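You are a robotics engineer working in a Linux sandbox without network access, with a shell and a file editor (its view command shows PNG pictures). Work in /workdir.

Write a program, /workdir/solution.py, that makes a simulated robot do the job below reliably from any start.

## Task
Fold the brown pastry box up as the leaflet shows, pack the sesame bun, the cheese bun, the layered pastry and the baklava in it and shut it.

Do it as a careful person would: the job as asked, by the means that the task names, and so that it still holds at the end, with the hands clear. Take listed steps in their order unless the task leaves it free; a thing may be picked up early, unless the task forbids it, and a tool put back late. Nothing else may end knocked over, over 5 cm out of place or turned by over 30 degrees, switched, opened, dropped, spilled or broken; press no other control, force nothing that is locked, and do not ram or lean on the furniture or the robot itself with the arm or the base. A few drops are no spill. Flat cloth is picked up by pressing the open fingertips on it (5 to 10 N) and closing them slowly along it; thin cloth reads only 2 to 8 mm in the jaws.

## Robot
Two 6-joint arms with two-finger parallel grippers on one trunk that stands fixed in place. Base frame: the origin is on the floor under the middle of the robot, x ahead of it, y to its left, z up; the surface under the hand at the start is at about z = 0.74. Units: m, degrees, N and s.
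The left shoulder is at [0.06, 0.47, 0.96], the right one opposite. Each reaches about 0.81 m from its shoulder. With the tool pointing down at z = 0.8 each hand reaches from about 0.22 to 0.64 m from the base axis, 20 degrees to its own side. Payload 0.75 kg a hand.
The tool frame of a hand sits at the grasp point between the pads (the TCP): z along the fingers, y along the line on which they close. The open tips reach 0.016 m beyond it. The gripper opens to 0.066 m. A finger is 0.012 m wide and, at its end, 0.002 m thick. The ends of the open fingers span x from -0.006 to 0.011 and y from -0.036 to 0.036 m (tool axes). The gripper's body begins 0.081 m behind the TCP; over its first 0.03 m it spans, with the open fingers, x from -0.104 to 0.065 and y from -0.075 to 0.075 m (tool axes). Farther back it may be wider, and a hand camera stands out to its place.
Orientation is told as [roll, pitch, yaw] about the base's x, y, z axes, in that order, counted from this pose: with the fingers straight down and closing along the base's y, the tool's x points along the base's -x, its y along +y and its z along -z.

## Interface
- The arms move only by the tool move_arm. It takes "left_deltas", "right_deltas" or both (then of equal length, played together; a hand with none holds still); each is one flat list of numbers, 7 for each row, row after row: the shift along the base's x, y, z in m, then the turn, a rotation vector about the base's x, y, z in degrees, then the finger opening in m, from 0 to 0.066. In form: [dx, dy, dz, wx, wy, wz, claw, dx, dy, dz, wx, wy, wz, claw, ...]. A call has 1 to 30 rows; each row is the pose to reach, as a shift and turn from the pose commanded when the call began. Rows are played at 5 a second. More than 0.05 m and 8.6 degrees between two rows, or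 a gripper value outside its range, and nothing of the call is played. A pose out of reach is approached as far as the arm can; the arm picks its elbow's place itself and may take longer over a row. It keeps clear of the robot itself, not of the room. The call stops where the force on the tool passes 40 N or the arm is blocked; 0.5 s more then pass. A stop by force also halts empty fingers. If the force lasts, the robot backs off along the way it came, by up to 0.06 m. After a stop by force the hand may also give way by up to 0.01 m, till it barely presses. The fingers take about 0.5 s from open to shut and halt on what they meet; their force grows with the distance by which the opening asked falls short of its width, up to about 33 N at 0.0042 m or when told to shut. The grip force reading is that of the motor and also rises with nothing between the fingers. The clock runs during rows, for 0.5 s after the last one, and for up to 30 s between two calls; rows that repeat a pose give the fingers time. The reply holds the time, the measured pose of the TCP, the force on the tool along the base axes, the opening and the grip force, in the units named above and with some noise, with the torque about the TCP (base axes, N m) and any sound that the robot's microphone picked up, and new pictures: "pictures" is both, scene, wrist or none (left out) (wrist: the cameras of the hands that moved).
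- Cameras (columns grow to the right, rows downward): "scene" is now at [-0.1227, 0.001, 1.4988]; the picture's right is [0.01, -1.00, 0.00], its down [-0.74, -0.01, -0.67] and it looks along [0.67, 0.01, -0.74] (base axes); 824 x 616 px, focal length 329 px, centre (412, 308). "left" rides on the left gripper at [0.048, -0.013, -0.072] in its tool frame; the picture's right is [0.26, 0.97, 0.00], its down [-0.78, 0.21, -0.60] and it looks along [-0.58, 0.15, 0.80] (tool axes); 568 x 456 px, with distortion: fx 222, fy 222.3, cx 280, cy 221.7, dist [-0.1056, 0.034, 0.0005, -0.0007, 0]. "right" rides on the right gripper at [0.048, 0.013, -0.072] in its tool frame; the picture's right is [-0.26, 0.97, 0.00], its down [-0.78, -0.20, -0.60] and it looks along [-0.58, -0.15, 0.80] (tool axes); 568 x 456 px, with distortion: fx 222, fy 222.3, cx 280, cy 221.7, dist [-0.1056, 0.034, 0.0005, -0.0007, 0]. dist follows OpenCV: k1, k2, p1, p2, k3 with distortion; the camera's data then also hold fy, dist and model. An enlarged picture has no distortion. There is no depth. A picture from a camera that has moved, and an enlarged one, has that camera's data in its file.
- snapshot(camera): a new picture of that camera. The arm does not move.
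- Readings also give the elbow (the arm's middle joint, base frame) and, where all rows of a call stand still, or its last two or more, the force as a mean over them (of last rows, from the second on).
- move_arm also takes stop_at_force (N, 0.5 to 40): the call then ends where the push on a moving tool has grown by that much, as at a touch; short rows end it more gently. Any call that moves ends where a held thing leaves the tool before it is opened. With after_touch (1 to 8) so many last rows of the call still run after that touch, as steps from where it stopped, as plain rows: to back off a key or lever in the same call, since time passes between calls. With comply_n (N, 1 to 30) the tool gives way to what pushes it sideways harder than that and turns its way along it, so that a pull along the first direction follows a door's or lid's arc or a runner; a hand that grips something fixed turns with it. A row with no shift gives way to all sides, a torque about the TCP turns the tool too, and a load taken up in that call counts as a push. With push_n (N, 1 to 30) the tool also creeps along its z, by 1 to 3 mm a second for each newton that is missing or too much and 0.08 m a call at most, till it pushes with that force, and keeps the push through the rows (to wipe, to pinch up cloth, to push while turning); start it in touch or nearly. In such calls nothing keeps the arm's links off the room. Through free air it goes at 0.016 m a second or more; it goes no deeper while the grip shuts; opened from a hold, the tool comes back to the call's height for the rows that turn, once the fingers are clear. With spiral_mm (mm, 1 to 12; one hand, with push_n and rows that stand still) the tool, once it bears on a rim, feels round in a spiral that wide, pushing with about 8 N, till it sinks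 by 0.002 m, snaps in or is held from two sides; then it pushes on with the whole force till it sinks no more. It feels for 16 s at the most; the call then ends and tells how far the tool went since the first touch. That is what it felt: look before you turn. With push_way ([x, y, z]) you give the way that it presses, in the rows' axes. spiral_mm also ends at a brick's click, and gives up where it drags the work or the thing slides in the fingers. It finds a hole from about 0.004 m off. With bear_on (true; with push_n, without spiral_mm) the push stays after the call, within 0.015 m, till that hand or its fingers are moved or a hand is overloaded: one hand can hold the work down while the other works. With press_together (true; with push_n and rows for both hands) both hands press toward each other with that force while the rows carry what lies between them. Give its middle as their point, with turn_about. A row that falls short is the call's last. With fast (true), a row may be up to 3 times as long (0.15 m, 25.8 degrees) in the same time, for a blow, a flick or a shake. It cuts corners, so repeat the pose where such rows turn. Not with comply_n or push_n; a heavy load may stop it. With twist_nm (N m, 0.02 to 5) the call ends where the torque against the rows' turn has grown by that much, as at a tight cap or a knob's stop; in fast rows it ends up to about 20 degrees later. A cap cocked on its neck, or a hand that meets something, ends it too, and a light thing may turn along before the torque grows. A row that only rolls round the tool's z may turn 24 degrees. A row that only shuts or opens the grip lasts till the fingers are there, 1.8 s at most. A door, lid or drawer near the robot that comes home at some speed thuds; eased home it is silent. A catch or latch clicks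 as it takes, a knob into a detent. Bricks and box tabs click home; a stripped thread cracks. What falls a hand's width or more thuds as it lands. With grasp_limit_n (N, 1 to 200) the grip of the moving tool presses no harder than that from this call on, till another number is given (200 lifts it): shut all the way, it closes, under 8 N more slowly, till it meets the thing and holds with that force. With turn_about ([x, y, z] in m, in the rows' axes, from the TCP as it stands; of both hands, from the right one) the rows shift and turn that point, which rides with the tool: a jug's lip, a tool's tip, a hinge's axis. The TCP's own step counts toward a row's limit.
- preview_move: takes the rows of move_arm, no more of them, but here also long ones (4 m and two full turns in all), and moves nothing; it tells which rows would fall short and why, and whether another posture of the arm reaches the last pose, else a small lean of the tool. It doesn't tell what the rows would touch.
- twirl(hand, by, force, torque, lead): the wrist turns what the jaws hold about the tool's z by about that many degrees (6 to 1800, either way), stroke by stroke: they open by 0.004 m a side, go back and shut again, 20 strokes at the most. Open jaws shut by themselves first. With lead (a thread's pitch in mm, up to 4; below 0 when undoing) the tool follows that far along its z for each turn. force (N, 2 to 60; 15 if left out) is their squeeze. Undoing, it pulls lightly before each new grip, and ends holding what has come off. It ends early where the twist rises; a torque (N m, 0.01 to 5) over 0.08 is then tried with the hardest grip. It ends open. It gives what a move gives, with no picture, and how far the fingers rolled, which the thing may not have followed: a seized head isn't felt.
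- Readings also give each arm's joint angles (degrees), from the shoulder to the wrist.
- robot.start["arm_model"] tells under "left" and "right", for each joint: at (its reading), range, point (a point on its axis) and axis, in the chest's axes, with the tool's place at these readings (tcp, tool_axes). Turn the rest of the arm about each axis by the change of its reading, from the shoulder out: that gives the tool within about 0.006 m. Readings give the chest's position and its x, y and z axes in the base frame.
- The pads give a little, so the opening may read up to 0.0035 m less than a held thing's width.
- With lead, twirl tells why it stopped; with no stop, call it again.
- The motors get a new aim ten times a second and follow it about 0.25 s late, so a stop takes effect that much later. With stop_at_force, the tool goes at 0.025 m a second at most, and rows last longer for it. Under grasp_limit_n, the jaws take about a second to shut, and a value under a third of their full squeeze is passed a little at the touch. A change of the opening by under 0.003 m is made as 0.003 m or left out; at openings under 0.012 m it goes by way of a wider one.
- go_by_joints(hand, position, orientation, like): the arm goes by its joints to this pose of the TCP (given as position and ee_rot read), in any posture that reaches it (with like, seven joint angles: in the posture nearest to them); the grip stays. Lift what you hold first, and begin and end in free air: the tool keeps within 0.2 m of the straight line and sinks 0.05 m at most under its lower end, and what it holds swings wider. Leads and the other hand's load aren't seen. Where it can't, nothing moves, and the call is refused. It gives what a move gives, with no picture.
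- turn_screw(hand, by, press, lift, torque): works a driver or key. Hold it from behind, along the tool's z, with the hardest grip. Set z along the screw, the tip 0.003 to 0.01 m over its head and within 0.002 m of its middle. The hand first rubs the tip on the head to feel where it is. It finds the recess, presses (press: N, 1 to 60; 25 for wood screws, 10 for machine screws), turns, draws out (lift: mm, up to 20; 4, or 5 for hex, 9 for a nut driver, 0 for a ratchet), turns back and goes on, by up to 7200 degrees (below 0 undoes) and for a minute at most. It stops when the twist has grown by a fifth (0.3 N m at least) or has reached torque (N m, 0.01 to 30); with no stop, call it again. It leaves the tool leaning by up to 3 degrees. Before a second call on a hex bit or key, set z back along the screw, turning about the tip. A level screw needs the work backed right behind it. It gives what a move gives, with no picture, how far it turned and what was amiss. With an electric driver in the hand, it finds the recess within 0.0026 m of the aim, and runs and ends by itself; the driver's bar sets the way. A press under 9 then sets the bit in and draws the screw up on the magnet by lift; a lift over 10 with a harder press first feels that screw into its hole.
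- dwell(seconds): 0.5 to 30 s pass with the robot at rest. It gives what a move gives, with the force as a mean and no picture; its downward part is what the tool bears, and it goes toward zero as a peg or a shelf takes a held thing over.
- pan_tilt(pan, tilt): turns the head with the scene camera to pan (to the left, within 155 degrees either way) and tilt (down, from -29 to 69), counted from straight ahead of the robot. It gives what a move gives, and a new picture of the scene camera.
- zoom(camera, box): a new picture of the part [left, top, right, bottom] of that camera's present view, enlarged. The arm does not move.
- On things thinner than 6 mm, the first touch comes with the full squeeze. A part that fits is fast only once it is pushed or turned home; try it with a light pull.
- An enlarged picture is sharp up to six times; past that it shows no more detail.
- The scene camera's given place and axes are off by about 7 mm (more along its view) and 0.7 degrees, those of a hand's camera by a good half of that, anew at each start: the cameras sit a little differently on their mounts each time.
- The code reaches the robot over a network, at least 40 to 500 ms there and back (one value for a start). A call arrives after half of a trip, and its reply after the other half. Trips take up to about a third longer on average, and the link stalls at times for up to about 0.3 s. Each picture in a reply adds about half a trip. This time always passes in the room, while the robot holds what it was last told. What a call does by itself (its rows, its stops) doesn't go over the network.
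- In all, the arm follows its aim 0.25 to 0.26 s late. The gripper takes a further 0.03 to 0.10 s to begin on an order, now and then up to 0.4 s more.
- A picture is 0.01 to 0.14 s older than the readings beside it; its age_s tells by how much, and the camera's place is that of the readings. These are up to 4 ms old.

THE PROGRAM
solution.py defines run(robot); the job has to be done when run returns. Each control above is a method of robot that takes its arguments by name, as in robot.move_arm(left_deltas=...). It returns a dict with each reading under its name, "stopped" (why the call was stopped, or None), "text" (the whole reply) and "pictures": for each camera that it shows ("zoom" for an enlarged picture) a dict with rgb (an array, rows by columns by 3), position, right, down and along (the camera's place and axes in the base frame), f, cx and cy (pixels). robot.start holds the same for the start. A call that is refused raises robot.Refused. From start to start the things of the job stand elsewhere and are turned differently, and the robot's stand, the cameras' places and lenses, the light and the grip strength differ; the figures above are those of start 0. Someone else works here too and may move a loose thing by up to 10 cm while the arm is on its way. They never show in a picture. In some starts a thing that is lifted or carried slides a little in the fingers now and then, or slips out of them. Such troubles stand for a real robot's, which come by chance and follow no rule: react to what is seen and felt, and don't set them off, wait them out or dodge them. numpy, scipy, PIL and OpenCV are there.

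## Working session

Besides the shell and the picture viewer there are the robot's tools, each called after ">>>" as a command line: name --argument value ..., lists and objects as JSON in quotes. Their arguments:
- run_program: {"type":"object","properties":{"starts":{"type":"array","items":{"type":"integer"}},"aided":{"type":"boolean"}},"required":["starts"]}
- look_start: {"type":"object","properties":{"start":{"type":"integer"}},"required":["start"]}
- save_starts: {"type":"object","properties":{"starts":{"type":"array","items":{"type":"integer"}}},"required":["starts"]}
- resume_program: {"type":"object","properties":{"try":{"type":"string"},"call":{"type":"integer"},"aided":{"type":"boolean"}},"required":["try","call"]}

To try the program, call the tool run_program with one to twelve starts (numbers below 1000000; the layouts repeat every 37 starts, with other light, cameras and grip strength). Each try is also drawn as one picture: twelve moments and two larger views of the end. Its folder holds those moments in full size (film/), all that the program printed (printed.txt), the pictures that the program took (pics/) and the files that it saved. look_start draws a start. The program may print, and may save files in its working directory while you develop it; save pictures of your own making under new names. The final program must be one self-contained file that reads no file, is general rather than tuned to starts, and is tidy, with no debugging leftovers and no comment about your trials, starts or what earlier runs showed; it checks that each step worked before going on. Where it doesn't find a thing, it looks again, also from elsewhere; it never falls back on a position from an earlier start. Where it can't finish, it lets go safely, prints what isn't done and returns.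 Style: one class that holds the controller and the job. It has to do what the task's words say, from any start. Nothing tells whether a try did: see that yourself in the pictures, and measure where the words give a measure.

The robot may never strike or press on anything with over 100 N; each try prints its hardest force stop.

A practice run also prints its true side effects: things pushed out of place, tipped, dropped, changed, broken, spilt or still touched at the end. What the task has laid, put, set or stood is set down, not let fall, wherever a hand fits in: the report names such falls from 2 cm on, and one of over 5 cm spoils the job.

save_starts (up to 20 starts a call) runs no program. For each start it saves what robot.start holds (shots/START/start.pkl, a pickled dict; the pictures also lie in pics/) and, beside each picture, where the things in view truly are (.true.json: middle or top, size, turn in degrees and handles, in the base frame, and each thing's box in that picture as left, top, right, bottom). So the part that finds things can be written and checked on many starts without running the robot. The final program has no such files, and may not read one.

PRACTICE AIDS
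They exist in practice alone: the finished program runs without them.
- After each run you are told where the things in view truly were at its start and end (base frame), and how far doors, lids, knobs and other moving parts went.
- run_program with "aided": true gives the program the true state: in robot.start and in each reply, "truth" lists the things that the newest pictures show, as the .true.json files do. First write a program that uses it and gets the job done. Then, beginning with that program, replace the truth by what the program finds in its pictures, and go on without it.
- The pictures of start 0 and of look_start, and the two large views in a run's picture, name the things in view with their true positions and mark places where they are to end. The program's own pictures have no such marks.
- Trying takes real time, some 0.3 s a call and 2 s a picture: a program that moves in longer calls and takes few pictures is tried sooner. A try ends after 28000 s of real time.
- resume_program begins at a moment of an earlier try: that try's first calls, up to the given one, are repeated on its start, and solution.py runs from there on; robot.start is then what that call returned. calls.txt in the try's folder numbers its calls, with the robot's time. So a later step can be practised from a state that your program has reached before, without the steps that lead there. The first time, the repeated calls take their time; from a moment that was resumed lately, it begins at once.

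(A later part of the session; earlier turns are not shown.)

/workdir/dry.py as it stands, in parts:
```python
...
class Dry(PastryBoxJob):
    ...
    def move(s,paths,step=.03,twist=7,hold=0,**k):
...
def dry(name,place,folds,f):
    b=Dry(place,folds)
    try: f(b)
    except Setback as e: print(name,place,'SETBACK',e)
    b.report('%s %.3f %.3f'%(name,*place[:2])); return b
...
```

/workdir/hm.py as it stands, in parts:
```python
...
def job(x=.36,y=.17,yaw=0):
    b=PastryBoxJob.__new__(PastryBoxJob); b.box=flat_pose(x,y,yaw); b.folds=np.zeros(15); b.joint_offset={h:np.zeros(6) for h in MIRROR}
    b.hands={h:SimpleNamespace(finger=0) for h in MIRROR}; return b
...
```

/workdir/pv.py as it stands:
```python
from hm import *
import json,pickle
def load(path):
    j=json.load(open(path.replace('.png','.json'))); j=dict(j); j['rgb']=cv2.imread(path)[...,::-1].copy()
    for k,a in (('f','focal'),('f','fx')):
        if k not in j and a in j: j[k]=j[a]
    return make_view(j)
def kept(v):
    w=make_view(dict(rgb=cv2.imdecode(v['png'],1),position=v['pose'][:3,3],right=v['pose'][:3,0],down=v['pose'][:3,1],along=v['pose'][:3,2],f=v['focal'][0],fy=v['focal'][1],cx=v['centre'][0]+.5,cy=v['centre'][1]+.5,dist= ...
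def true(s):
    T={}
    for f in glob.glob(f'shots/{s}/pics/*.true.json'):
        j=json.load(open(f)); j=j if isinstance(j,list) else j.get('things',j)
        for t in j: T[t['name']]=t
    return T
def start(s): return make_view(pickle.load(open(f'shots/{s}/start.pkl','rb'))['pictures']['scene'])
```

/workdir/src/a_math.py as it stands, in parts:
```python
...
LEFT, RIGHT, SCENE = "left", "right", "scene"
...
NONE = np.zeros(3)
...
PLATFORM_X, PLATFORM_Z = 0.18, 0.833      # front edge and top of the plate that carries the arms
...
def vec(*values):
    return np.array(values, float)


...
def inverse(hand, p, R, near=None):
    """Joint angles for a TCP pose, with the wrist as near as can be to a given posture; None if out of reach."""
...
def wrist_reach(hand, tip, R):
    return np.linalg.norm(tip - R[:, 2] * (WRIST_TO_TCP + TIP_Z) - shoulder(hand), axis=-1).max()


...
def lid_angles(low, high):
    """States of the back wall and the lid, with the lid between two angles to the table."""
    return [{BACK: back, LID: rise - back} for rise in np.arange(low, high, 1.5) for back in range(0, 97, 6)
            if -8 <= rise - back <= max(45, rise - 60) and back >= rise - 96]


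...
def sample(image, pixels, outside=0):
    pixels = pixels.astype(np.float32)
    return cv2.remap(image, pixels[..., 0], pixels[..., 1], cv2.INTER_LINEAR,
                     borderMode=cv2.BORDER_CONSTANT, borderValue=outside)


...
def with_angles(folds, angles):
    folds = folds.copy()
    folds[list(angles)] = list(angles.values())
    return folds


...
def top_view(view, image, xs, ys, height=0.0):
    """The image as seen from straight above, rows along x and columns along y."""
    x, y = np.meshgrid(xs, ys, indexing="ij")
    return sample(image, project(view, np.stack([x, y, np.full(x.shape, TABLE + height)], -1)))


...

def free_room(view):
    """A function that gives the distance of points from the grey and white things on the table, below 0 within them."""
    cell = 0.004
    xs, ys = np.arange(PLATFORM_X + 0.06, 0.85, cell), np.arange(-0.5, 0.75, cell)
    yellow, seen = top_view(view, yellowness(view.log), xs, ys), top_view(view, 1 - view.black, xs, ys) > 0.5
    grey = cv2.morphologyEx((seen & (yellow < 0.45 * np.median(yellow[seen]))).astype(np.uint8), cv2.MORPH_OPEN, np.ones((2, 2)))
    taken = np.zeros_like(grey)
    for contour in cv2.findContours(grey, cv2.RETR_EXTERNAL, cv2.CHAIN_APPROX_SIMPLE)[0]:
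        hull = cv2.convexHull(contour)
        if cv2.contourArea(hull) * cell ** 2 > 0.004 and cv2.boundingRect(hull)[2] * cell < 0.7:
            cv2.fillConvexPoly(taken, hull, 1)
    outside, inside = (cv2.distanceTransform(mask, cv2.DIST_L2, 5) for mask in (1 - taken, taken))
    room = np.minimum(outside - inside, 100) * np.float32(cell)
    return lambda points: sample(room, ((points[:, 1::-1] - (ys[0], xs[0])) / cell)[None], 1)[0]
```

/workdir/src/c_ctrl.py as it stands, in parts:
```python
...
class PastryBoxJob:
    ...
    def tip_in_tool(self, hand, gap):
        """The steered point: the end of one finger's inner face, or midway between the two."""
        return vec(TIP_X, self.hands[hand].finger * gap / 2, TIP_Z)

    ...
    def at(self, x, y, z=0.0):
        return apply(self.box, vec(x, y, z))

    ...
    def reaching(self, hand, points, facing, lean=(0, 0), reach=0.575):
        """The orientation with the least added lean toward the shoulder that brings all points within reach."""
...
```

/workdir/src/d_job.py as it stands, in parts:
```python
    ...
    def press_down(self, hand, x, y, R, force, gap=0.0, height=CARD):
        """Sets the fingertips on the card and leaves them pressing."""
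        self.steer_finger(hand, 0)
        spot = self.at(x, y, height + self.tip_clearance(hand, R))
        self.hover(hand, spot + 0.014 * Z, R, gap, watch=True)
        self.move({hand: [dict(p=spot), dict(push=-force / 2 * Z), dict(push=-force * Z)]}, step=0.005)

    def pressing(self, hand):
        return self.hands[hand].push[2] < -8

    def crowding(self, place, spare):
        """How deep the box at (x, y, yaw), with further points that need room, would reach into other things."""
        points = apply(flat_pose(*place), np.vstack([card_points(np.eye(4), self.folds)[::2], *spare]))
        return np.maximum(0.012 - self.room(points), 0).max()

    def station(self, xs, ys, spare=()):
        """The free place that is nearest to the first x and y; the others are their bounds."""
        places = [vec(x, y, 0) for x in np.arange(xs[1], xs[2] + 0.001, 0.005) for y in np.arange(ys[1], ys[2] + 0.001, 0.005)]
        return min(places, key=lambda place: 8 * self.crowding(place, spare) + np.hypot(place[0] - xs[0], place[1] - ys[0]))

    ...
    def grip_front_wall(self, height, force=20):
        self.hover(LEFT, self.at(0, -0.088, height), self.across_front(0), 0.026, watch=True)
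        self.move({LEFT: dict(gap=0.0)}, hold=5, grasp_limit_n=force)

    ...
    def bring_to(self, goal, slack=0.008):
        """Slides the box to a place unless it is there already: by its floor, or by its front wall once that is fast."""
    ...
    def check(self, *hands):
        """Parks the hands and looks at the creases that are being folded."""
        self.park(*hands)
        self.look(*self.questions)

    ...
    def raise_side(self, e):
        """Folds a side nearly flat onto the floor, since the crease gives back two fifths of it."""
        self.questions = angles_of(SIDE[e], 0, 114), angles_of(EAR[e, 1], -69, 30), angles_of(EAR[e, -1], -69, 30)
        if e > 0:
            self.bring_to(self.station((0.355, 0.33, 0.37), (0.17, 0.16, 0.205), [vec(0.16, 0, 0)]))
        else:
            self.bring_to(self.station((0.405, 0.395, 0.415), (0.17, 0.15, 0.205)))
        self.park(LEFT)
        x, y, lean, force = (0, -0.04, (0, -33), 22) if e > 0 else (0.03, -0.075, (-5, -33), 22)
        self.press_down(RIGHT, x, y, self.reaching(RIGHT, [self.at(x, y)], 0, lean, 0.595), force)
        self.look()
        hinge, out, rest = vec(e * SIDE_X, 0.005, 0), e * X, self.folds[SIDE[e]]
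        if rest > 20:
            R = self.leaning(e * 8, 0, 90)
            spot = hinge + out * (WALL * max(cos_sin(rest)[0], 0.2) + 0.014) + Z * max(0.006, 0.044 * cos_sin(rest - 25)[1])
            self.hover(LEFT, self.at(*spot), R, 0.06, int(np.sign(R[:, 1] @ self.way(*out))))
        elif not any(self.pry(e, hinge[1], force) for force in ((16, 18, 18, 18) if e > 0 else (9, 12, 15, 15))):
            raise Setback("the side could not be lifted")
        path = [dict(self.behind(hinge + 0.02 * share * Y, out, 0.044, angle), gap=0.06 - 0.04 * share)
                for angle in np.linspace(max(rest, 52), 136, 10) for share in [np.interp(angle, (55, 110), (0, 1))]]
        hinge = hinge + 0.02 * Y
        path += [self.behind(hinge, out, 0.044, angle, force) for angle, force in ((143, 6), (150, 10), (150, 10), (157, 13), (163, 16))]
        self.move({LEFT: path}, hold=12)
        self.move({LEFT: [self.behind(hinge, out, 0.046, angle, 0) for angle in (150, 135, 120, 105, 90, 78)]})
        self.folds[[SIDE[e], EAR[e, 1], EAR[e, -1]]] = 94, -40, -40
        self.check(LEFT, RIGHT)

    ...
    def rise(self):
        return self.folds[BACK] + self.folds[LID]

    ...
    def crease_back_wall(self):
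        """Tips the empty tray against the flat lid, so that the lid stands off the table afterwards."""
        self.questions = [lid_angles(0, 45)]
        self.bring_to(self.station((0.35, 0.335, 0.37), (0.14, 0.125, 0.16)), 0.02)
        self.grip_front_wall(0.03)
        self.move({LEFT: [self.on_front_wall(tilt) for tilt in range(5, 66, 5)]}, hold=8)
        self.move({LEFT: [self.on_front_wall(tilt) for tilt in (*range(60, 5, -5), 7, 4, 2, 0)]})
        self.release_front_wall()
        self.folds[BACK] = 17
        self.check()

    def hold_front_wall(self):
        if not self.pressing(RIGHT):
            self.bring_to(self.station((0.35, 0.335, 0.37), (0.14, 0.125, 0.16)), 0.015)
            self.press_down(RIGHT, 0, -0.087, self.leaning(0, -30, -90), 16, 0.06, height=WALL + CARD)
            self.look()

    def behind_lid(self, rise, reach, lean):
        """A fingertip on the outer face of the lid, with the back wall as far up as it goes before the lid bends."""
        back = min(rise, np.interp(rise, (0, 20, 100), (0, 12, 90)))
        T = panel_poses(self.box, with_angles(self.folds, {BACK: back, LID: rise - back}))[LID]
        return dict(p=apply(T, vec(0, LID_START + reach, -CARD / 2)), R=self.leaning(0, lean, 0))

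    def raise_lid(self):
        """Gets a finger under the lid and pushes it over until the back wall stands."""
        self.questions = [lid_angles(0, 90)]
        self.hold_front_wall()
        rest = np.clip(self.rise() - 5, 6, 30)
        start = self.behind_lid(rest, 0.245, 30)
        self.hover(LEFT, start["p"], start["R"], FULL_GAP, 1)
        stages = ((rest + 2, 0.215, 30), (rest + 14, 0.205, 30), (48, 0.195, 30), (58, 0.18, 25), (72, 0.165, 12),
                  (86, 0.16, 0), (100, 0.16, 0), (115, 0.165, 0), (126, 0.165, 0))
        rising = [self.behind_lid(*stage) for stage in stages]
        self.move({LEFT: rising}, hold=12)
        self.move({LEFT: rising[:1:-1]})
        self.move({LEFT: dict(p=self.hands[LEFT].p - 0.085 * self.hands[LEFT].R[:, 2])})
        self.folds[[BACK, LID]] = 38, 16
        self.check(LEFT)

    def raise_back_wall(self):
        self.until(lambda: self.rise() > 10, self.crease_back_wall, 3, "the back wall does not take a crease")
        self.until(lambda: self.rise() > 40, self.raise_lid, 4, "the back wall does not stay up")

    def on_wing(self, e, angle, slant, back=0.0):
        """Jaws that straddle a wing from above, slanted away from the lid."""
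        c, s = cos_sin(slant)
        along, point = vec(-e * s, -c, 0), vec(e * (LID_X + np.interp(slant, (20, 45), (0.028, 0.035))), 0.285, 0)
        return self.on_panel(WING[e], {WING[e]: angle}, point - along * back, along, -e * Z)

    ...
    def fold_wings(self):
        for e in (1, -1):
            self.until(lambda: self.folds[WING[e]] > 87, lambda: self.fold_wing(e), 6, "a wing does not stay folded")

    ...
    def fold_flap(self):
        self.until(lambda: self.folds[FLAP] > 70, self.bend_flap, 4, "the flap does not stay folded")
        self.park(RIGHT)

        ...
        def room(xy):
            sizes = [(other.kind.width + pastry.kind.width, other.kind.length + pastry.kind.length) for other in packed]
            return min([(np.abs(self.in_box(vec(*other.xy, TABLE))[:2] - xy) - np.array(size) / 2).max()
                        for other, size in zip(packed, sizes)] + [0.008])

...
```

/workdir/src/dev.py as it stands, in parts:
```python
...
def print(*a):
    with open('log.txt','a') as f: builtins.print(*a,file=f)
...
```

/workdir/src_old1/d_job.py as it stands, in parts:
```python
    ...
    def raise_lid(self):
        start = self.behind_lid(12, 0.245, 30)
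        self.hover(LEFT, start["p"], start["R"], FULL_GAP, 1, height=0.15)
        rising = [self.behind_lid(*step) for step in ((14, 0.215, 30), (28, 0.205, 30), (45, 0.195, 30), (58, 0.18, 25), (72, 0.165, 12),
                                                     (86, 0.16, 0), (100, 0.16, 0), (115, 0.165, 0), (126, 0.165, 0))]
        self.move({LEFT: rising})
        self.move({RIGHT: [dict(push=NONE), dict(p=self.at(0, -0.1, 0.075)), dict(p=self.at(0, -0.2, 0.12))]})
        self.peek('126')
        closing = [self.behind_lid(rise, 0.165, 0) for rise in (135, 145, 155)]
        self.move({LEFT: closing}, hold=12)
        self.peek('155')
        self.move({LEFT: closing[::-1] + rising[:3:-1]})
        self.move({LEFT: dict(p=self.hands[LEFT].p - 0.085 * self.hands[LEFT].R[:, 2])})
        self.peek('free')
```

```bash
cd /workdir && python3 - <<'E'
import re
p='src/d_job.py'; s=open(p).read()
s=s.replace('''        x, y, lean, force = (0, -0.04, (0, -33), 22) if e > 0 else (0.03, -0.075, (-5, -33), 22)
        self.press_down(RIGHT, x, y, self.reaching(RIGHT, [self.at(x, y)], 0, lean, 0.595), force)
''','''        x, y, lean = (-0.018, -0.04, (0, -33)) if e > 0 else (0.03, -0.075, (-5, -33))
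        self.press_down(RIGHT, x, y, self.reaching(RIGHT, [self.at(x, y)], 0, lean, 0.595), 22)
''')
s=s.replace('''        self.bring_to(self.station((0.35, 0.335, 0.37), (0.14, 0.125, 0.16)), 0.02)
        self.grip_front_wall(0.03)''','''        self.bring_to(self.station((0.35, 0.335, 0.37), (0.15, 0.135, 0.17)), 0.02)
        self.grip_front_wall(0.03)''')
s=s.replace('''    def hold_front_wall(self):
        if not self.pressing(RIGHT):
            self.bring_to(self.station((0.35, 0.335, 0.37), (0.14, 0.125, 0.16)), 0.015)''','''    def hold_front_wall(self):
        if not self.pressing(RIGHT):
            self.bring_to(self.station((0.35, 0.335, 0.37), (0.14, 0.13, 0.16)), 0.024)''')
s=s.replace('''        self.move({LEFT: rising}, hold=12)
        self.move({LEFT: rising[:1:-1]})
''','''        self.move({LEFT: rising})
        self.move({RIGHT: [dict(push=NONE), dict(p=self.at(0, -0.09, 0.075)), dict(p=self.at(0, -0.2, 0.12))]})
        closing = [self.behind_lid(rise, 0.165, 0) for rise in (135, 145, 155)]
        self.move({LEFT: closing}, hold=12)
        self.move({LEFT: closing[::-1] + rising[:3:-1]})
''')
s=s.replace("self.folds[[BACK, LID]] = 38, 16\n        self.check(LEFT)","self.folds[[BACK, LID]] = 44, 30\n        self.check(LEFT, RIGHT)")
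s=s.replace("lambda: self.rise() > 40, self.raise_lid","lambda: self.rise() > 60, self.raise_lid")
s=s.replace("self.questions = [lid_angles(0, 90)]","self.questions = [lid_angles(0, 100)]")
s=s.replace("0.012 - self.room(points)","0.012 - room_at(self.room, points)")
open(p,'w').write(s)
p='src/a_math.py'; s=open(p).read()
s=s.replace('''def free_room(view):
    """A function that gives the distance of points from the grey and white things on the table, below 0 within them."""
    cell = 0.004
    xs, ys = np.arange(PLATFORM_X + 0.06, 0.85, cell), np.arange(-0.5, 0.75, cell)
''','''def free_room(view):
    """A map of the distance from the grey and white things on the table, below 0 within them."""
    cell = 0.004
    xs, ys = np.arange(PLATFORM_X + 0.06, 0.85, cell), np.arange(-0.5, 0.75, cell)
''')
s=s.replace('''    room = np.minimum(outside - inside, 100) * np.float32(cell)
    return lambda points: sample(room, ((points[:, 1::-1] - (ys[0], xs[0])) / cell)[None], 1)[0]
''','''    return SimpleNamespace(distance=np.minimum(outside - inside, 25) * np.float32(cell), corner=(ys[0], xs[0]), cell=cell)


def room_at(room, points):
    return sample(room.distance, ((points[:, 1::-1] - room.corner) / room.cell)[None], 1)[0]
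''')
open(p,'w').write(s)
E
cat > t24.py <<'E'
from dry import *
dry('far',(.355,.17,0),{},lambda b:b.raise_side(1))
for p in ((.35,.15,0),(.35,.12,0),(.37,.16,0)):
  dry('back',p,TRAY,lambda b:b.raise_back_wall())
  for bw,lid in ((38,24),(44,30),(52,34)):
    dry('wings%d'%bw,p,{**TRAY,4:bw,5:lid},lambda b:b.fold_wings())
  dry('flap',p,{**TRAY,4:44,5:30,9:92,10:92,6:-36},lambda b:b.fold_flap())
E
python3 t24.py 2>&1 | grep -v " r reach.*hands 300" | cut -c1-200
cat > t26.py <<'E'
from pv import *
ims=[]
for s in range(20):
    v=start(s); T=true(s); r=free_room(v); b=job(); b.room=r
    B=T['brown pastry box']
    out=[]
    for name,folds,a in (('far',{},((0.355, 0.33, 0.37), (0.17, 0.16, 0.205), [vec(0.16, 0, 0)])),('near',{7:94},((0.405, 0.395, 0.415), (0.17, 0.15, 0.205))),
        ('ears',{7:94,8:94},((0.395, 0.355, 0.4), (0.175, 0.17, 0.215), [vec(0.13, 0, 0)])),('front',{7:92,8:92,11:88,12:88,13:88,14:88},((0.35, 0.33, 0.36), (0.16, 0.15, 0.185))),
        ('pack',{7:92,8:92,11:88,12:88,13:88,14:88,1:90,2:90,3:90,4:30,5:15,9:90,10:90,6:80},((0.35, 0.33, 0.36), (0.1, 0.08, 0.115)))):
        b.folds=with_angles(np.zeros(15),folds) if folds else np.zeros(15); p=b.station(*a); out.append('%s %.3f %.3f c%.0f'%(name,p[0],p[1],1e3*b.crowding(p,a[2] if len(a)>2 else ())))
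    print(s,' | '.join(out))
    xs,ys=np.arange(.24,.85,.004),np.arange(-.5,.75,.004); im=top_view(v,v.rgb,xs,ys).copy(); im[(r.distance<0)&(r.distance>-.008)]=(255,0,0); ims.append(im[::-1,::-1,::-1])
cv2.imwrite('m.png',np.vstack([np.hstack(ims[i:i+4]) for i in range(0,20,4)]))
E
python3 t26.py
```

```text
far 0.355 0.170 l reach 0.377..0.539(travel:777) hands 13(raise_side:1184) plat 152 J2 -21 J3 114 J4 0..5 J5 55..86 J6 32..123
far 0.355 0.170 r reach 0.377..0.562(lift:794) hands 24(pry:1148) plat 92 J2 -21 J3 114 J4 0..26 J5 37..86 J6 -56..48
back 0.350 0.150 l reach 0.308..0.518(raise_lid:1354) hands 14(raise_lid:1351) plat 108 J2 -21 J3 130 J4 0..85 J5 37..86 J6 -47..54
back 0.350 0.150 r reach 0.377..0.517(travel:777) hands 9(raise_lid:1352) plat 103 J2 -21 J3 114 J4 0..33 J5 37..86 J6 -56..130
wings38 0.350 0.150 l reach 0.157..0.544(travel:777) hands 140(fold_wing:1378) plat 76 J2 -54 J3 161 J4 -71..34 J5 11..107 J6 -183..32
wings44 0.350 0.150 l reach 0.203..0.584(travel:777) hands 92(fold_wing:1378) plat 91 J2 -46 J3 152 J4 -60..19 J5 31..124 J6 -132..32
Starting over, as the left hand cannot reach [0.4 0.2 1. ].
Starting over, as the left hand cannot reach [0.4 0.2 1. ].
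Starting over, as the left hand cannot reach [0.4 0.2 1. ].
Starting over, as the left hand cannot reach [0.4 0.2 1. ].
Starting over, as the left hand cannot reach [0.4 0.2 1. ].
wings52 (0.35, 0.15, 0) SETBACK a wing does not stay folded
wings52 0.350 0.150 l reach 0.377..0.592(travel:777) hands 101(fold_wing:1378) plat 200 J2 -21 J3 114 J4 -18..12 J5 63..123 J6 -88..32
flap 0.350 0.150 l reach 0.326..0.464(lift:794) hands 88(bend_flap:1400) plat 105 J2 -21 J3 126 J4 -50..53 J5 69..111 J6 -32..67
back 0.350 0.120 l reach 0.307..0.542(raise_lid:1354) hands 14(raise_lid:1351) plat 108 J2 -21 J3 130 J4 0..88 J5 37..86 J6 -45..56
back 0.350 0.120 r reach 0.377..0.493(travel:777) hands 9(raise_lid:1352) plat 103 J2 -21 J3 114 J4 0..35 J5 35..86 J6 -56..125
wings38 0.350 0.120 l reach 0.165..0.557(travel:777) hands 140(fold_wing:1378) plat 76 J2 -53 J3 159 J4 -72..29 J5 16..110 J6 -166..32
Starting over, as the left hand cannot reach [0.4 0.2 1. ].
Starting over, as the left hand cannot reach [0.4 0.2 1. ].
Starting over, as the left hand cannot reach [0.4 0.2 1. ].
Starting over, as the left hand cannot reach [0.4 0.2 1. ].
Starting over, as the left hand cannot reach [0.4 0.2 1. ].
wings44 (0.35, 0.12, 0) SETBACK a wing does not stay folded
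wings44 0.350 0.120 l reach 0.377..0.569(travel:777) hands 153(fold_wing:1378) plat 206 J2 -21 J3 114 J4 -8..20 J5 52..112 J6 -96..32
Starting over, as the left hand cannot reach [0.5 0.3 1. ].
Starting over, as the left hand cannot reach [0.5 0.3 1. ].
Starting over, as the left hand cannot reach [0.5 0.3 1. ].
Starting over, as the left hand cannot reach [0.5 0.3 1. ].
Starting over, as the left hand cannot reach [0.5 0.3 1. ].
Starting over, as the left hand cannot reach [0.5 0.3 1. ].
wings52 (0.35, 0.12, 0) SETBACK a wing does not stay folded
wings52 0.350 0.120 l reach 0.377..0.387(lift:794) hands 300(lift:794) plat 218 J2 -21 J3 114 J4 0..0 J5 86..89 J6 32..32
flap 0.350 0.120 l reach 0.323..0.485(lift:794) hands 88(bend_flap:1400) plat 105 J2 -21 J3 126 J4 -49..55 J5 66..115 J6 -29..65
back 0.370 0.160 l reach 0.325..0.522(raise_lid:1354) hands 14(raise_lid:1351) plat 127 J2 -21 J3 126 J4 0..82 J5 40..86 J6 -46..51
back 0.370 0.160 r reach 0.377..0.536(travel:777) hands 9(raise_lid:1352) plat 121 J2 -21 J3 114 J4 0..32 J5 40..86 J6 -56..131
Starting over, as the left hand cannot reach [0.2 0.4 1. ].
Starting over, as the left hand cannot reach [0.2 0.4 1. ].
Starting over, as the left hand cannot reach [0.2 0.4 1. ].
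Starting over, as the left hand cannot reach [0.2 0.4 1. ].
Starting over, as the left hand cannot reach [0.2 0.4 1. ].
Starting over, as the left hand cannot reach [0.2 0.4 1. ].
wings38 (0.37, 0.16, 0) SETBACK a wing does not stay folded
wings38 0.370 0.160 l reach 0.252..0.559(travel:777) hands 140(fold_wing:1378) plat 123 J2 -21 J3 142 J4 -67..28 J5 8..110 J6 -126..32
Starting over, as the left hand cannot reach [0.5 0.3 1. ].
Starting over, as the left hand cannot reach [0.5 0.3 1. ].
Starting over, as the left hand cannot reach [0.5 0.3 1. ].
Starting over, as the left hand cannot reach [0.5 0.3 1. ].
Starting over, as the left hand cannot reach [0.5 0.3 1. ].
wings44 (0.37, 0.16, 0) SETBACK a wing does not stay folded
wings44 0.370 0.160 l reach 0.377..0.580(travel:777) hands 153(fold_wing:1378) plat 219 J2 -21 J3 114 J4 -6..20 J5 51..116 J6 -104..32
Starting over, as the left hand cannot reach [0.5 0.3 1. ].
Starting over, as the left hand cannot reach [0.5 0.3 1. ].
Starting over, as the left hand cannot reach [0.5 0.3 1. ].
Starting over, as the left hand cannot reach [0.5 0.3 1. ].
Starting over, as the left hand cannot reach [0.5 0.3 1. ].
Starting over, as the left hand cannot reach [0.5 0.3 1. ].
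wings52 (0.37, 0.16, 0) SETBACK a wing does not stay folded
wings52 0.370 0.160 l reach 0.377..0.387(lift:794) hands 300(lift:794) plat 218 J2 -21 J3 114 J4 0..0 J5 86..89 J6 32..32
flap 0.370 0.160 l reach 0.345..0.470(lift:794) hands 88(bend_flap:1400) plat 125 J2 -21 J3 121 J4 -54..52 J5 70..111 J6 -32..65
0 far 0.355 0.170 c0 | near 0.405 0.170 c0 | ears 0.395 0.175 c0 | front 0.350 0.160 c0 | pack 0.350 0.100 c0
1 far 0.355 0.170 c0 | near 0.405 0.170 c0 | ears 0.395 0.175 c0 | front 0.350 0.160 c0 | pack 0.350 0.100 c0
2 far 0.355 0.170 c0 | near 0.405 0.170 c0 | ears 0.395 0.175 c0 | front 0.350 0.160 c0 | pack 0.350 0.100 c0
3 far 0.355 0.170 c0 | near 0.395 0.150 c24 | ears 0.355 0.175 c0 | front 0.350 0.160 c0 | pack 0.350 0.100 c0
4 far 0.355 0.170 c0 | near 0.405 0.170 c0 | ears 0.395 0.175 c0 | front 0.350 0.160 c0 | pack 0.350 0.100 c0
5 far 0.355 0.170 c0 | near 0.405 0.170 c0 | ears 0.390 0.175 c0 | front 0.350 0.160 c0 | pack 0.350 0.100 c0
6 far 0.350 0.185 c0 | near 0.405 0.200 c0 | ears 0.390 0.195 c0 | front 0.335 0.175 c0 | pack 0.350 0.100 c0
7 far 0.355 0.170 c0 | near 0.400 0.175 c0 | ears 0.395 0.175 c0 | front 0.350 0.160 c0 | pack 0.350 0.100 c0
8 far 0.355 0.170 c0 | near 0.405 0.170 c0 | ears 0.395 0.175 c0 | front 0.350 0.160 c0 | pack 0.350 0.100 c0
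9 far 0.350 0.170 c0 | near 0.405 0.195 c0 | ears 0.395 0.195 c0 | front 0.350 0.165 c0 | pack 0.350 0.100 c0
10 far 0.355 0.170 c0 | near 0.405 0.170 c0 | ears 0.395 0.175 c0 | front 0.350 0.160 c0 | pack 0.350 0.100 c0
11 far 0.355 0.170 c0 | near 0.405 0.170 c0 | ears 0.395 0.175 c0 | front 0.350 0.160 c0 | pack 0.350 0.100 c0
12 far 0.355 0.170 c0 | near 0.405 0.170 c0 | ears 0.395 0.175 c0 | front 0.350 0.160 c0 | pack 0.350 0.100 c0
13 far 0.355 0.170 c0 | near 0.395 0.200 c0 | ears 0.390 0.180 c0 | front 0.350 0.160 c0 | pack 0.350 0.100 c0
14 far 0.355 0.170 c0 | near 0.405 0.170 c0 | ears 0.395 0.175 c0 | front 0.350 0.160 c0 | pack 0.350 0.100 c0
15 far 0.355 0.170 c0 | near 0.405 0.170 c0 | ears 0.395 0.175 c0 | front 0.350 0.160 c0 | pack 0.350 0.100 c0
16 far 0.330 0.165 c12 | near 0.395 0.200 c55 | ears 0.355 0.180 c32 | front 0.330 0.165 c12 | pack 0.350 0.100 c0
17 far 0.355 0.170 c0 | near 0.395 0.150 c18 | ears 0.360 0.170 c0 | front 0.350 0.160 c0 | pack 0.350 0.100 c0
18 far 0.355 0.170 c0 | near 0.395 0.185 c0 | ears 0.390 0.175 c0 | front 0.350 0.160 c0 | pack 0.350 0.100 c0
19 far 0.355 0.170 c0 | near 0.405 0.170 c0 | ears 0.395 0.175 c0 | front 0.350 0.160 c0 | pack 0.350 0.100 c0
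```

View /workdir/m.png

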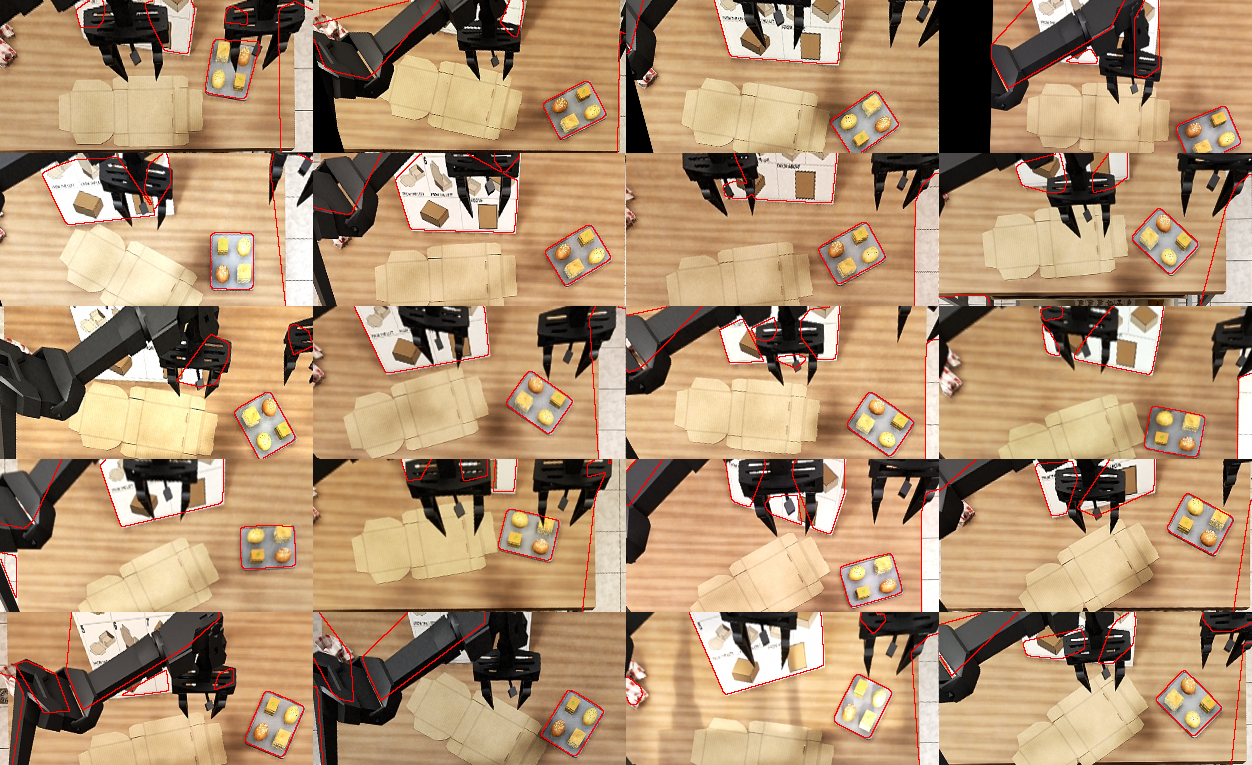

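```bash
cd /workdir && cat > t25.py <<'E'
from dry import *
for place in ((.35,.14),(.335,.14),(.335,.17)):
 for bw,lid in ((38,20),(44,30),(52,34)):
    b=job(*place); b.folds=with_angles(b.folds,{**TRAY,4:bw,5:lid})
    for e in (1,-1):
      out=''
      for slant,aa in ((20,[(0,.042),(0,0),(70,0),(136,0)]),(45,[(74,.042),(74,0),(100,0),(130,0),(162,0)])):
        q=None
        for a,back in aa:
            w=b.on_wing(e,a,slant,back)
            q0=inverse(LEFT,w['p']-w['R']@b.tip_in_tool(LEFT,0),w['R'])
            out+=' %.2f/%s'%(wrist_reach(LEFT,w['p'],w['R']),'-' if q0 is None else '%d/%d/%d'%tuple(np.degrees(q0[3:])))
        out+=' |'
      print(place,bw,lid,e,out)
E
python3 t25.py; cat ex/d7.py; grep -E "^\[|>" runs/063_*/log.txt | cut -c1-170 | tail -32
```

```text
(0.35, 0.14) 38 20 1  0.51/29/95/-9 0.49/30/88/-11 0.45/15/71/-63 0.34/20/40/-130 | 0.52/-5/96/-51 0.49/-5/87/-51 0.42/-15/66/-61 0.33/-29/40/-68 0.23/-86/6/-40 |
(0.35, 0.14) 38 20 -1  0.17/38/56/164 0.15/45/38/162 0.25/10/49/-84 0.32/22/68/-42 | 0.32/-16/72/-42 0.29/-18/63/-42 0.35/-5/75/-40 0.39/7/86/-33 0.41/19/94/-22 |
(0.35, 0.14) 44 30 1  0.53/18/98/8 0.51/19/90/7 0.49/0/81/-44 0.38/-7/51/-99 | 0.56/-16/113/-42 0.54/-15/103/-41 0.48/-26/84/-51 0.39/-39/60/-59 0.29/-60/32/-65 |
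(0.35, 0.14) 44 30 -1  0.23/-5/50/-127 0.21/-6/38/-127 0.31/-7/61/-55 0.37/9/75/-17 | 0.39/-21/88/-34 0.36/-23/80/-34 0.41/-11/90/-27 0.44/1/98/-16 0.44/15/100/-2 |
(0.35, 0.14) 52 34 1  0.56/10/106/20 0.53/10/97/19 0.52/-8/92/-35 0.43/-18/64/-87 | 0.60/-29/136/-47 0.57/-23/118/-38 0.52/-32/98/-49 0.43/-42/75/-59 0.33/-57/48/-70 |
(0.35, 0.14) 52 34 -1  0.29/-18/61/-108 0.27/-19/51/-107 0.37/-14/74/-46 0.41/2/83/-3 | 0.45/-24/101/-33 0.42/-25/93/-32 0.46/-14/103/-21 0.48/-1/108/-5 0.47/13/107/11 |
(0.335, 0.14) 38 20 1  0.49/29/93/-10 0.47/30/86/-12 0.43/15/70/-63 0.33/19/40/-130 | 0.50/-5/94/-50 0.48/-5/86/-50 0.41/-15/66/-59 0.32/-30/40/-66 0.22/-85/8/-39 |
(0.335, 0.14) 38 20 -1  0.16/37/59/166 0.14/42/39/167 0.24/9/49/-81 0.31/22/68/-42 | 0.31/-16/73/-39 0.29/-17/64/-39 0.34/-4/74/-38 0.38/7/85/-32 0.39/20/93/-22 |
(0.335, 0.14) 44 30 1  0.52/18/96/7 0.49/19/88/6 0.47/0/79/-44 0.37/-7/50/-97 | 0.55/-15/111/-41 0.52/-15/101/-39 0.47/-25/83/-49 0.38/-39/61/-58 0.28/-60/33/-63 |
(0.335, 0.14) 44 30 -1  0.22/-8/52/-121 0.20/-8/40/-121 0.31/-7/62/-53 0.36/9/74/-16 | 0.39/-20/89/-32 0.36/-22/81/-32 0.40/-10/90/-25 0.43/2/97/-14 0.43/16/98/-2 |
(0.335, 0.14) 52 34 1  0.55/10/103/20 0.52/10/94/20 0.51/-8/90/-33 0.42/-18/63/-85 | 0.59/-24/128/-40 0.56/-22/116/-36 0.51/-31/97/-47 0.42/-42/75/-57 0.33/-57/49/-68 |
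(0.335, 0.14) 52 34 -1  0.28/-19/62/-104 0.26/-20/52/-103 0.36/-13/74/-44 0.40/2/83/-1 | 0.44/-23/101/-31 0.41/-24/94/-30 0.45/-13/102/-19 0.47/0/107/-4 0.46/13/105/12 |
(0.335, 0.17) 38 20 1  0.49/28/95/-13 0.47/29/88/-14 0.43/14/70/-67 0.32/22/41/-137 | 0.49/-6/92/-54 0.47/-6/84/-53 0.40/-15/64/-63 0.31/-29/37/-71 0.21/-84/2/-46 |
(0.335, 0.17) 38 20 -1  0.16/39/70/147 0.14/44/51/150 0.23/11/52/-90 0.30/20/69/-47 | 0.29/-16/73/-44 0.27/-18/63/-44 0.32/-5/74/-42 0.37/5/85/-36 0.39/17/93/-26 |
(0.335, 0.17) 44 30 1  0.51/17/97/4 0.49/18/89/3 0.46/0/78/-47 0.36/-6/49/-103 | 0.54/-16/107/-42 0.51/-16/98/-41 0.45/-26/80/-51 0.36/-40/58/-59 0.26/-61/29/-66 |
(0.335, 0.17) 44 30 -1  0.21/-2/55/-134 0.19/-2/42/-134 0.29/-7/62/-58 0.34/8/74/-20 | 0.36/-21/87/-34 0.33/-23/79/-33 0.38/-12/88/-27 0.41/0/95/-17 0.41/13/98/-5 |
(0.335, 0.17) 52 34 1  0.54/9/102/17 0.51/9/94/16 0.49/-8/88/-36 0.40/-19/61/-88 | 0.57/-24/121/-39 0.54/-22/111/-36 0.49/-32/94/-48 0.40/-43/72/-58 0.30/-58/46/-69 |
(0.335, 0.17) 52 34 -1  0.26/-18/63/-109 0.24/-19/52/-109 0.34/-14/73/-46 0.39/1/82/-4 | 0.42/-23/99/-31 0.38/-24/91/-31 0.43/-14/99/-21 0.45/-2/105/-7 0.44/11/104/8 |
def experiment(b):
    b.quiet=False
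    def fork(e,angle,t=45,r0=.035,y0=.286,depth=0):
        folds=b.folds.copy(); folds[WING[e]]=angle; c,s=cos_sin(t); along=vec(-e*s,-c,0)
        return b.on_panel(WING[e],folds,vec(e*(LID_X+r0),y0,0)+along*depth,along,-e*Z)
    b.park(LEFT); b.peek()
    for e in (-1,1):
        rest=b.folds[WING[e]]
        b.hover(LEFT,**fork(e,rest,depth=-.035),gap=0.03,height=0.27)
        b.move({LEFT:[fork(e,rest),dict(gap=0.0)]},step=0.02,hold=4,grasp_limit_n=200); b.glance('grip')
        for a in ((np.linspace(rest,135,9)[1:]),(142,150),(156,),(162,)):
            b.move({LEFT:[fork(e,x) for x in a]},twist=8.2,hold=2); b.glance(str(a[-1]))
        b.move({LEFT:{}},hold=8)
        back=[fork(e,x) for x in np.linspace(162,90,10)[1:]]
        b.move({LEFT:back+[dict(gap=0.016),{},fork(e,90,depth=-.04)]},twist=8.2); b.peek('off')
    b.park(LEFT); b.peek(); b.mark('flap')
  >  [296] true [0.361, 0.123, 0.742] 4.0 tilt 0 est-true [ 1.4 -0.9] 3.7 q 0.72 fw=89.6 top=80.6 in=98.6 bw=41 lid=26? flap=-1 S+=90 S-=90 W+=73? W-=74? E+f=90? E+b=88 E
[299] hover:747 l B [-99.1 143.  207.8] err [ 0.6 -0.2 -4.2] F [ 0.2 -1.4  1.4] g 30.4 q [ 63   0 114 -24  83 -30]
[300] experiment:1107 l B [-92.5 155.4 179.7] err [ 0.3 -0.  -0.2] F [-0.4 -0.7  2.2] g 1.8 q [ 62   0 119 -25  77 -29]
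  > grip [301] true [0.36, 0.124, 0.741] 5.0 tilt 0 est-true [ 2.4 -1.9] 3.7  fw=89.6 top=80.6 in=98.6 bw=41? lid=26/26 flap=-1 S+=90 S-=90 W+=73? W-=73/74 E+f=90? E+b=88
[302] experiment:1109 l B [-59.9 161.9 177.8] err [-1.6 -1.7  1.4] F [-3.8  2.3  0.1] g 1.8 q [ 35  16 100   4  96 -14]
  > 135.0 [303] true [0.36, 0.124, 0.742] 5.0 tilt 0 est-true [ 2.4 -1.9] 3.7  fw=89.6 top=80.6 in=98.6 bw=41? lid=26/26 flap=-1 S+=90 S-=90 W+=73 W-=133/74 E+f=90? E+b=8
[304] experiment:1109 l B [-54.8 168.3 175.3] err [-2.1 -2.   1.7] F [-2.6  0.8  0.7] g 1.8 q [ 29  19 100  11  98  -8]
  > 150 [305] true [0.36, 0.124, 0.742] 5.0 tilt 0 est-true [ 2.4 -1.9] 3.7  fw=89.5/90 top=80.6 in=98.5/99 bw=41? lid=26/26 flap=-23/-1 S+=90 S-=90 W+=73 W-=147/74 E+f=9
[306] experiment:1109 l B [-53.8 172.5 174. ] err [-2.8 -0.8  1.6] F [-1.8  1.   0.9] g 2.1 q [ 26  19 100  13  98  -7]
  > 156 [307] true [0.36, 0.124, 0.742] 5.0 tilt 0 est-true [ 2.4 -1.9] 3.7  fw=89.6 top=80.6 in=98.5/99 bw=41? lid=24/26 flap=-41/-1 S+=90 S-=90 W+=73 W-=151/74 E+f=90? 
[308] experiment:1109 l B [-52.7 176.  172.2] err [-3.  -0.4  1.2] F [-2.1  0.9  1.6] g 2.1 q [ 23  20 101  16  98  -4]
  > 162 [309] true [0.36, 0.124, 0.742] 5.0 tilt 0 est-true [ 2.4 -1.9] 3.7  fw=89.6 top=80.6 in=98.5/99 bw=41? lid=24/26 flap=-60/-1 S+=90 S-=90/90 W+=73 W-=158/74 E+f=9
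[310] experiment:1110 l B [-52.6 176.2 172.2] err [-2.9 -0.2  1.1] F [-2.5  0.7  1.2] g 2.1 q [ 23  20 101  16  98  -4]
[311] experiment:1112 l B [-83.2 139.9 220.3] err [-0.2  0.8  2.8] F [ 0.4 -0.5 -1.8] g 15.9 q [ 55   4 105 -16  90 -27]
  > off [312] true [0.36, 0.124, 0.742] 5.0 tilt 0 est-true [ 3.2 -3.1] 3.9 q 0.64 fw=89.6 top=80.6 in=98.5 bw=41? lid=22 flap=-32 S+=90 S-=90 W+=73 W-=93 E+f=90? E+b=88?
[315] hover:747 l B [101.  155.6 207.5] err [ 0.9  1.3 -3.3] F [ 0.7 -0.4  1. ] g 29.9 q [ 31  32  65 -12 104 -40]
[316] experiment:1107 l B [ 91.9 162.7 181.3] err [-1.1 -1.8  3.2] F [ 2.3 -2.4  0.2] g 1.8 q [ 31  30  73 -12  97 -39]
  > grip [317] true [0.36, 0.124, 0.742] 5.0 tilt 0 est-true [ 3.2 -3.1] 3.9  fw=89.6 top=80.6 in=98.5 bw=41? lid=22/22 flap=-32 S+=90 S-=90 W+=72/73 W-=93 E+f=90? E+b=88
[318] experiment:1109 l B [ 57.  170.9 175.6] err [-1.3 -1.4  1.5] F [ 1.8 -2.5 -0.3] g 2.1 q [ 43   2 121 -42  48 -56]
  > 135.0 [319] true [0.36, 0.124, 0.742] 5.0 tilt 0 est-true [ 3.2 -3.1] 3.9  fw=89.6 top=80.6 in=98.5 bw=41? lid=25/22 flap=-32 S+=90 S-=90 W+=133/73 W-=93 E+f=90? E+b=
[320] experiment:1109 l B [ 51.6 178.7 171.7] err [-1.1 -0.1  0.8] F [ 2.8 -3.3 -0.4] g 2.1 q [ 42  -4 132 -56  35 -54]
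  > 150 [321] true [0.36, 0.124, 0.742] 5.0 tilt 0 est-true [ 3.2 -3.1] 3.9  fw=89.6 top=80.6 in=98.5 bw=41? lid=26/22 flap=-32/-32 S+=90 S-=90 W+=147/73 W-=93 E+f=90? E+
[322] experiment:1109 l B [ 51.7 183.5 169.6] err [0.7 1.8 0.2] F [ 3.4 -1.7 -0.5] g 2.1 q [ 40  -6 136 -63  29 -51]
  > 156 [323] true [0.361, 0.123, 0.742] 4.0 tilt 0 est-true [ 2.2 -2.1] 3.9  fw=89.8/90 top=80.6 in=98.5 bw=41? lid=24/22 flap=-51/-32 S+=90 S-=90 W+=151/73 W-=93 E+f=90
[324] experiment:1109 l B [ 50.6 187.4 167.8] err [ 0.9  2.6 -0.2] F [ 4.  -3.8 -0.3] g 2.1 q [ 39  -7 140 -74  24 -45]
  > 162 [325] true [0.361, 0.123, 0.742] 4.0 tilt 0 est-true [ 2.2 -2.1] 3.9  fw=90.0/90 top=80.6 in=98.5 bw=41? lid=23/22 flap=-64/-32 S+=90 S-=90 W+=158/73 W-=93 E+f=90
[326] experiment:1110 l B [ 50.5 187.9 167.8] err [ 0.8  3.1 -0.2] F [ 3.5 -2.3  0.5] g 2.1 q [ 39  -7 140 -75  24 -45]
[327] experiment:1112 l B [ 82.4 149.3 215.9] err [-0.6 -1.1 -0.7] F [-0.3  0.2 -1.6] g 15.9 q [ 36  22  79 -19  92 -47]
  > off [328] true [0.361, 0.124, 0.741] 4.0 tilt 0 est-true [ 1.1 -1.8] 3.6 q 0.75 fw=89.6 top=80.6 in=98.5 bw=41? lid=22 flap=-36 S+=90 S-=90 W+=92 W-=93 E+f=90? E+b=88
  >  [330] true [0.361, 0.124, 0.741] 4.0 tilt 0 est-true [ 1.  -3.1] 3.3 q 0.73 fw=89.6 top=80.6 in=98.5 bw=41 lid=22 flap=-36 S+=90 S-=90 W+=92 W-=93 E+f=90? E+b=88 E-f
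```

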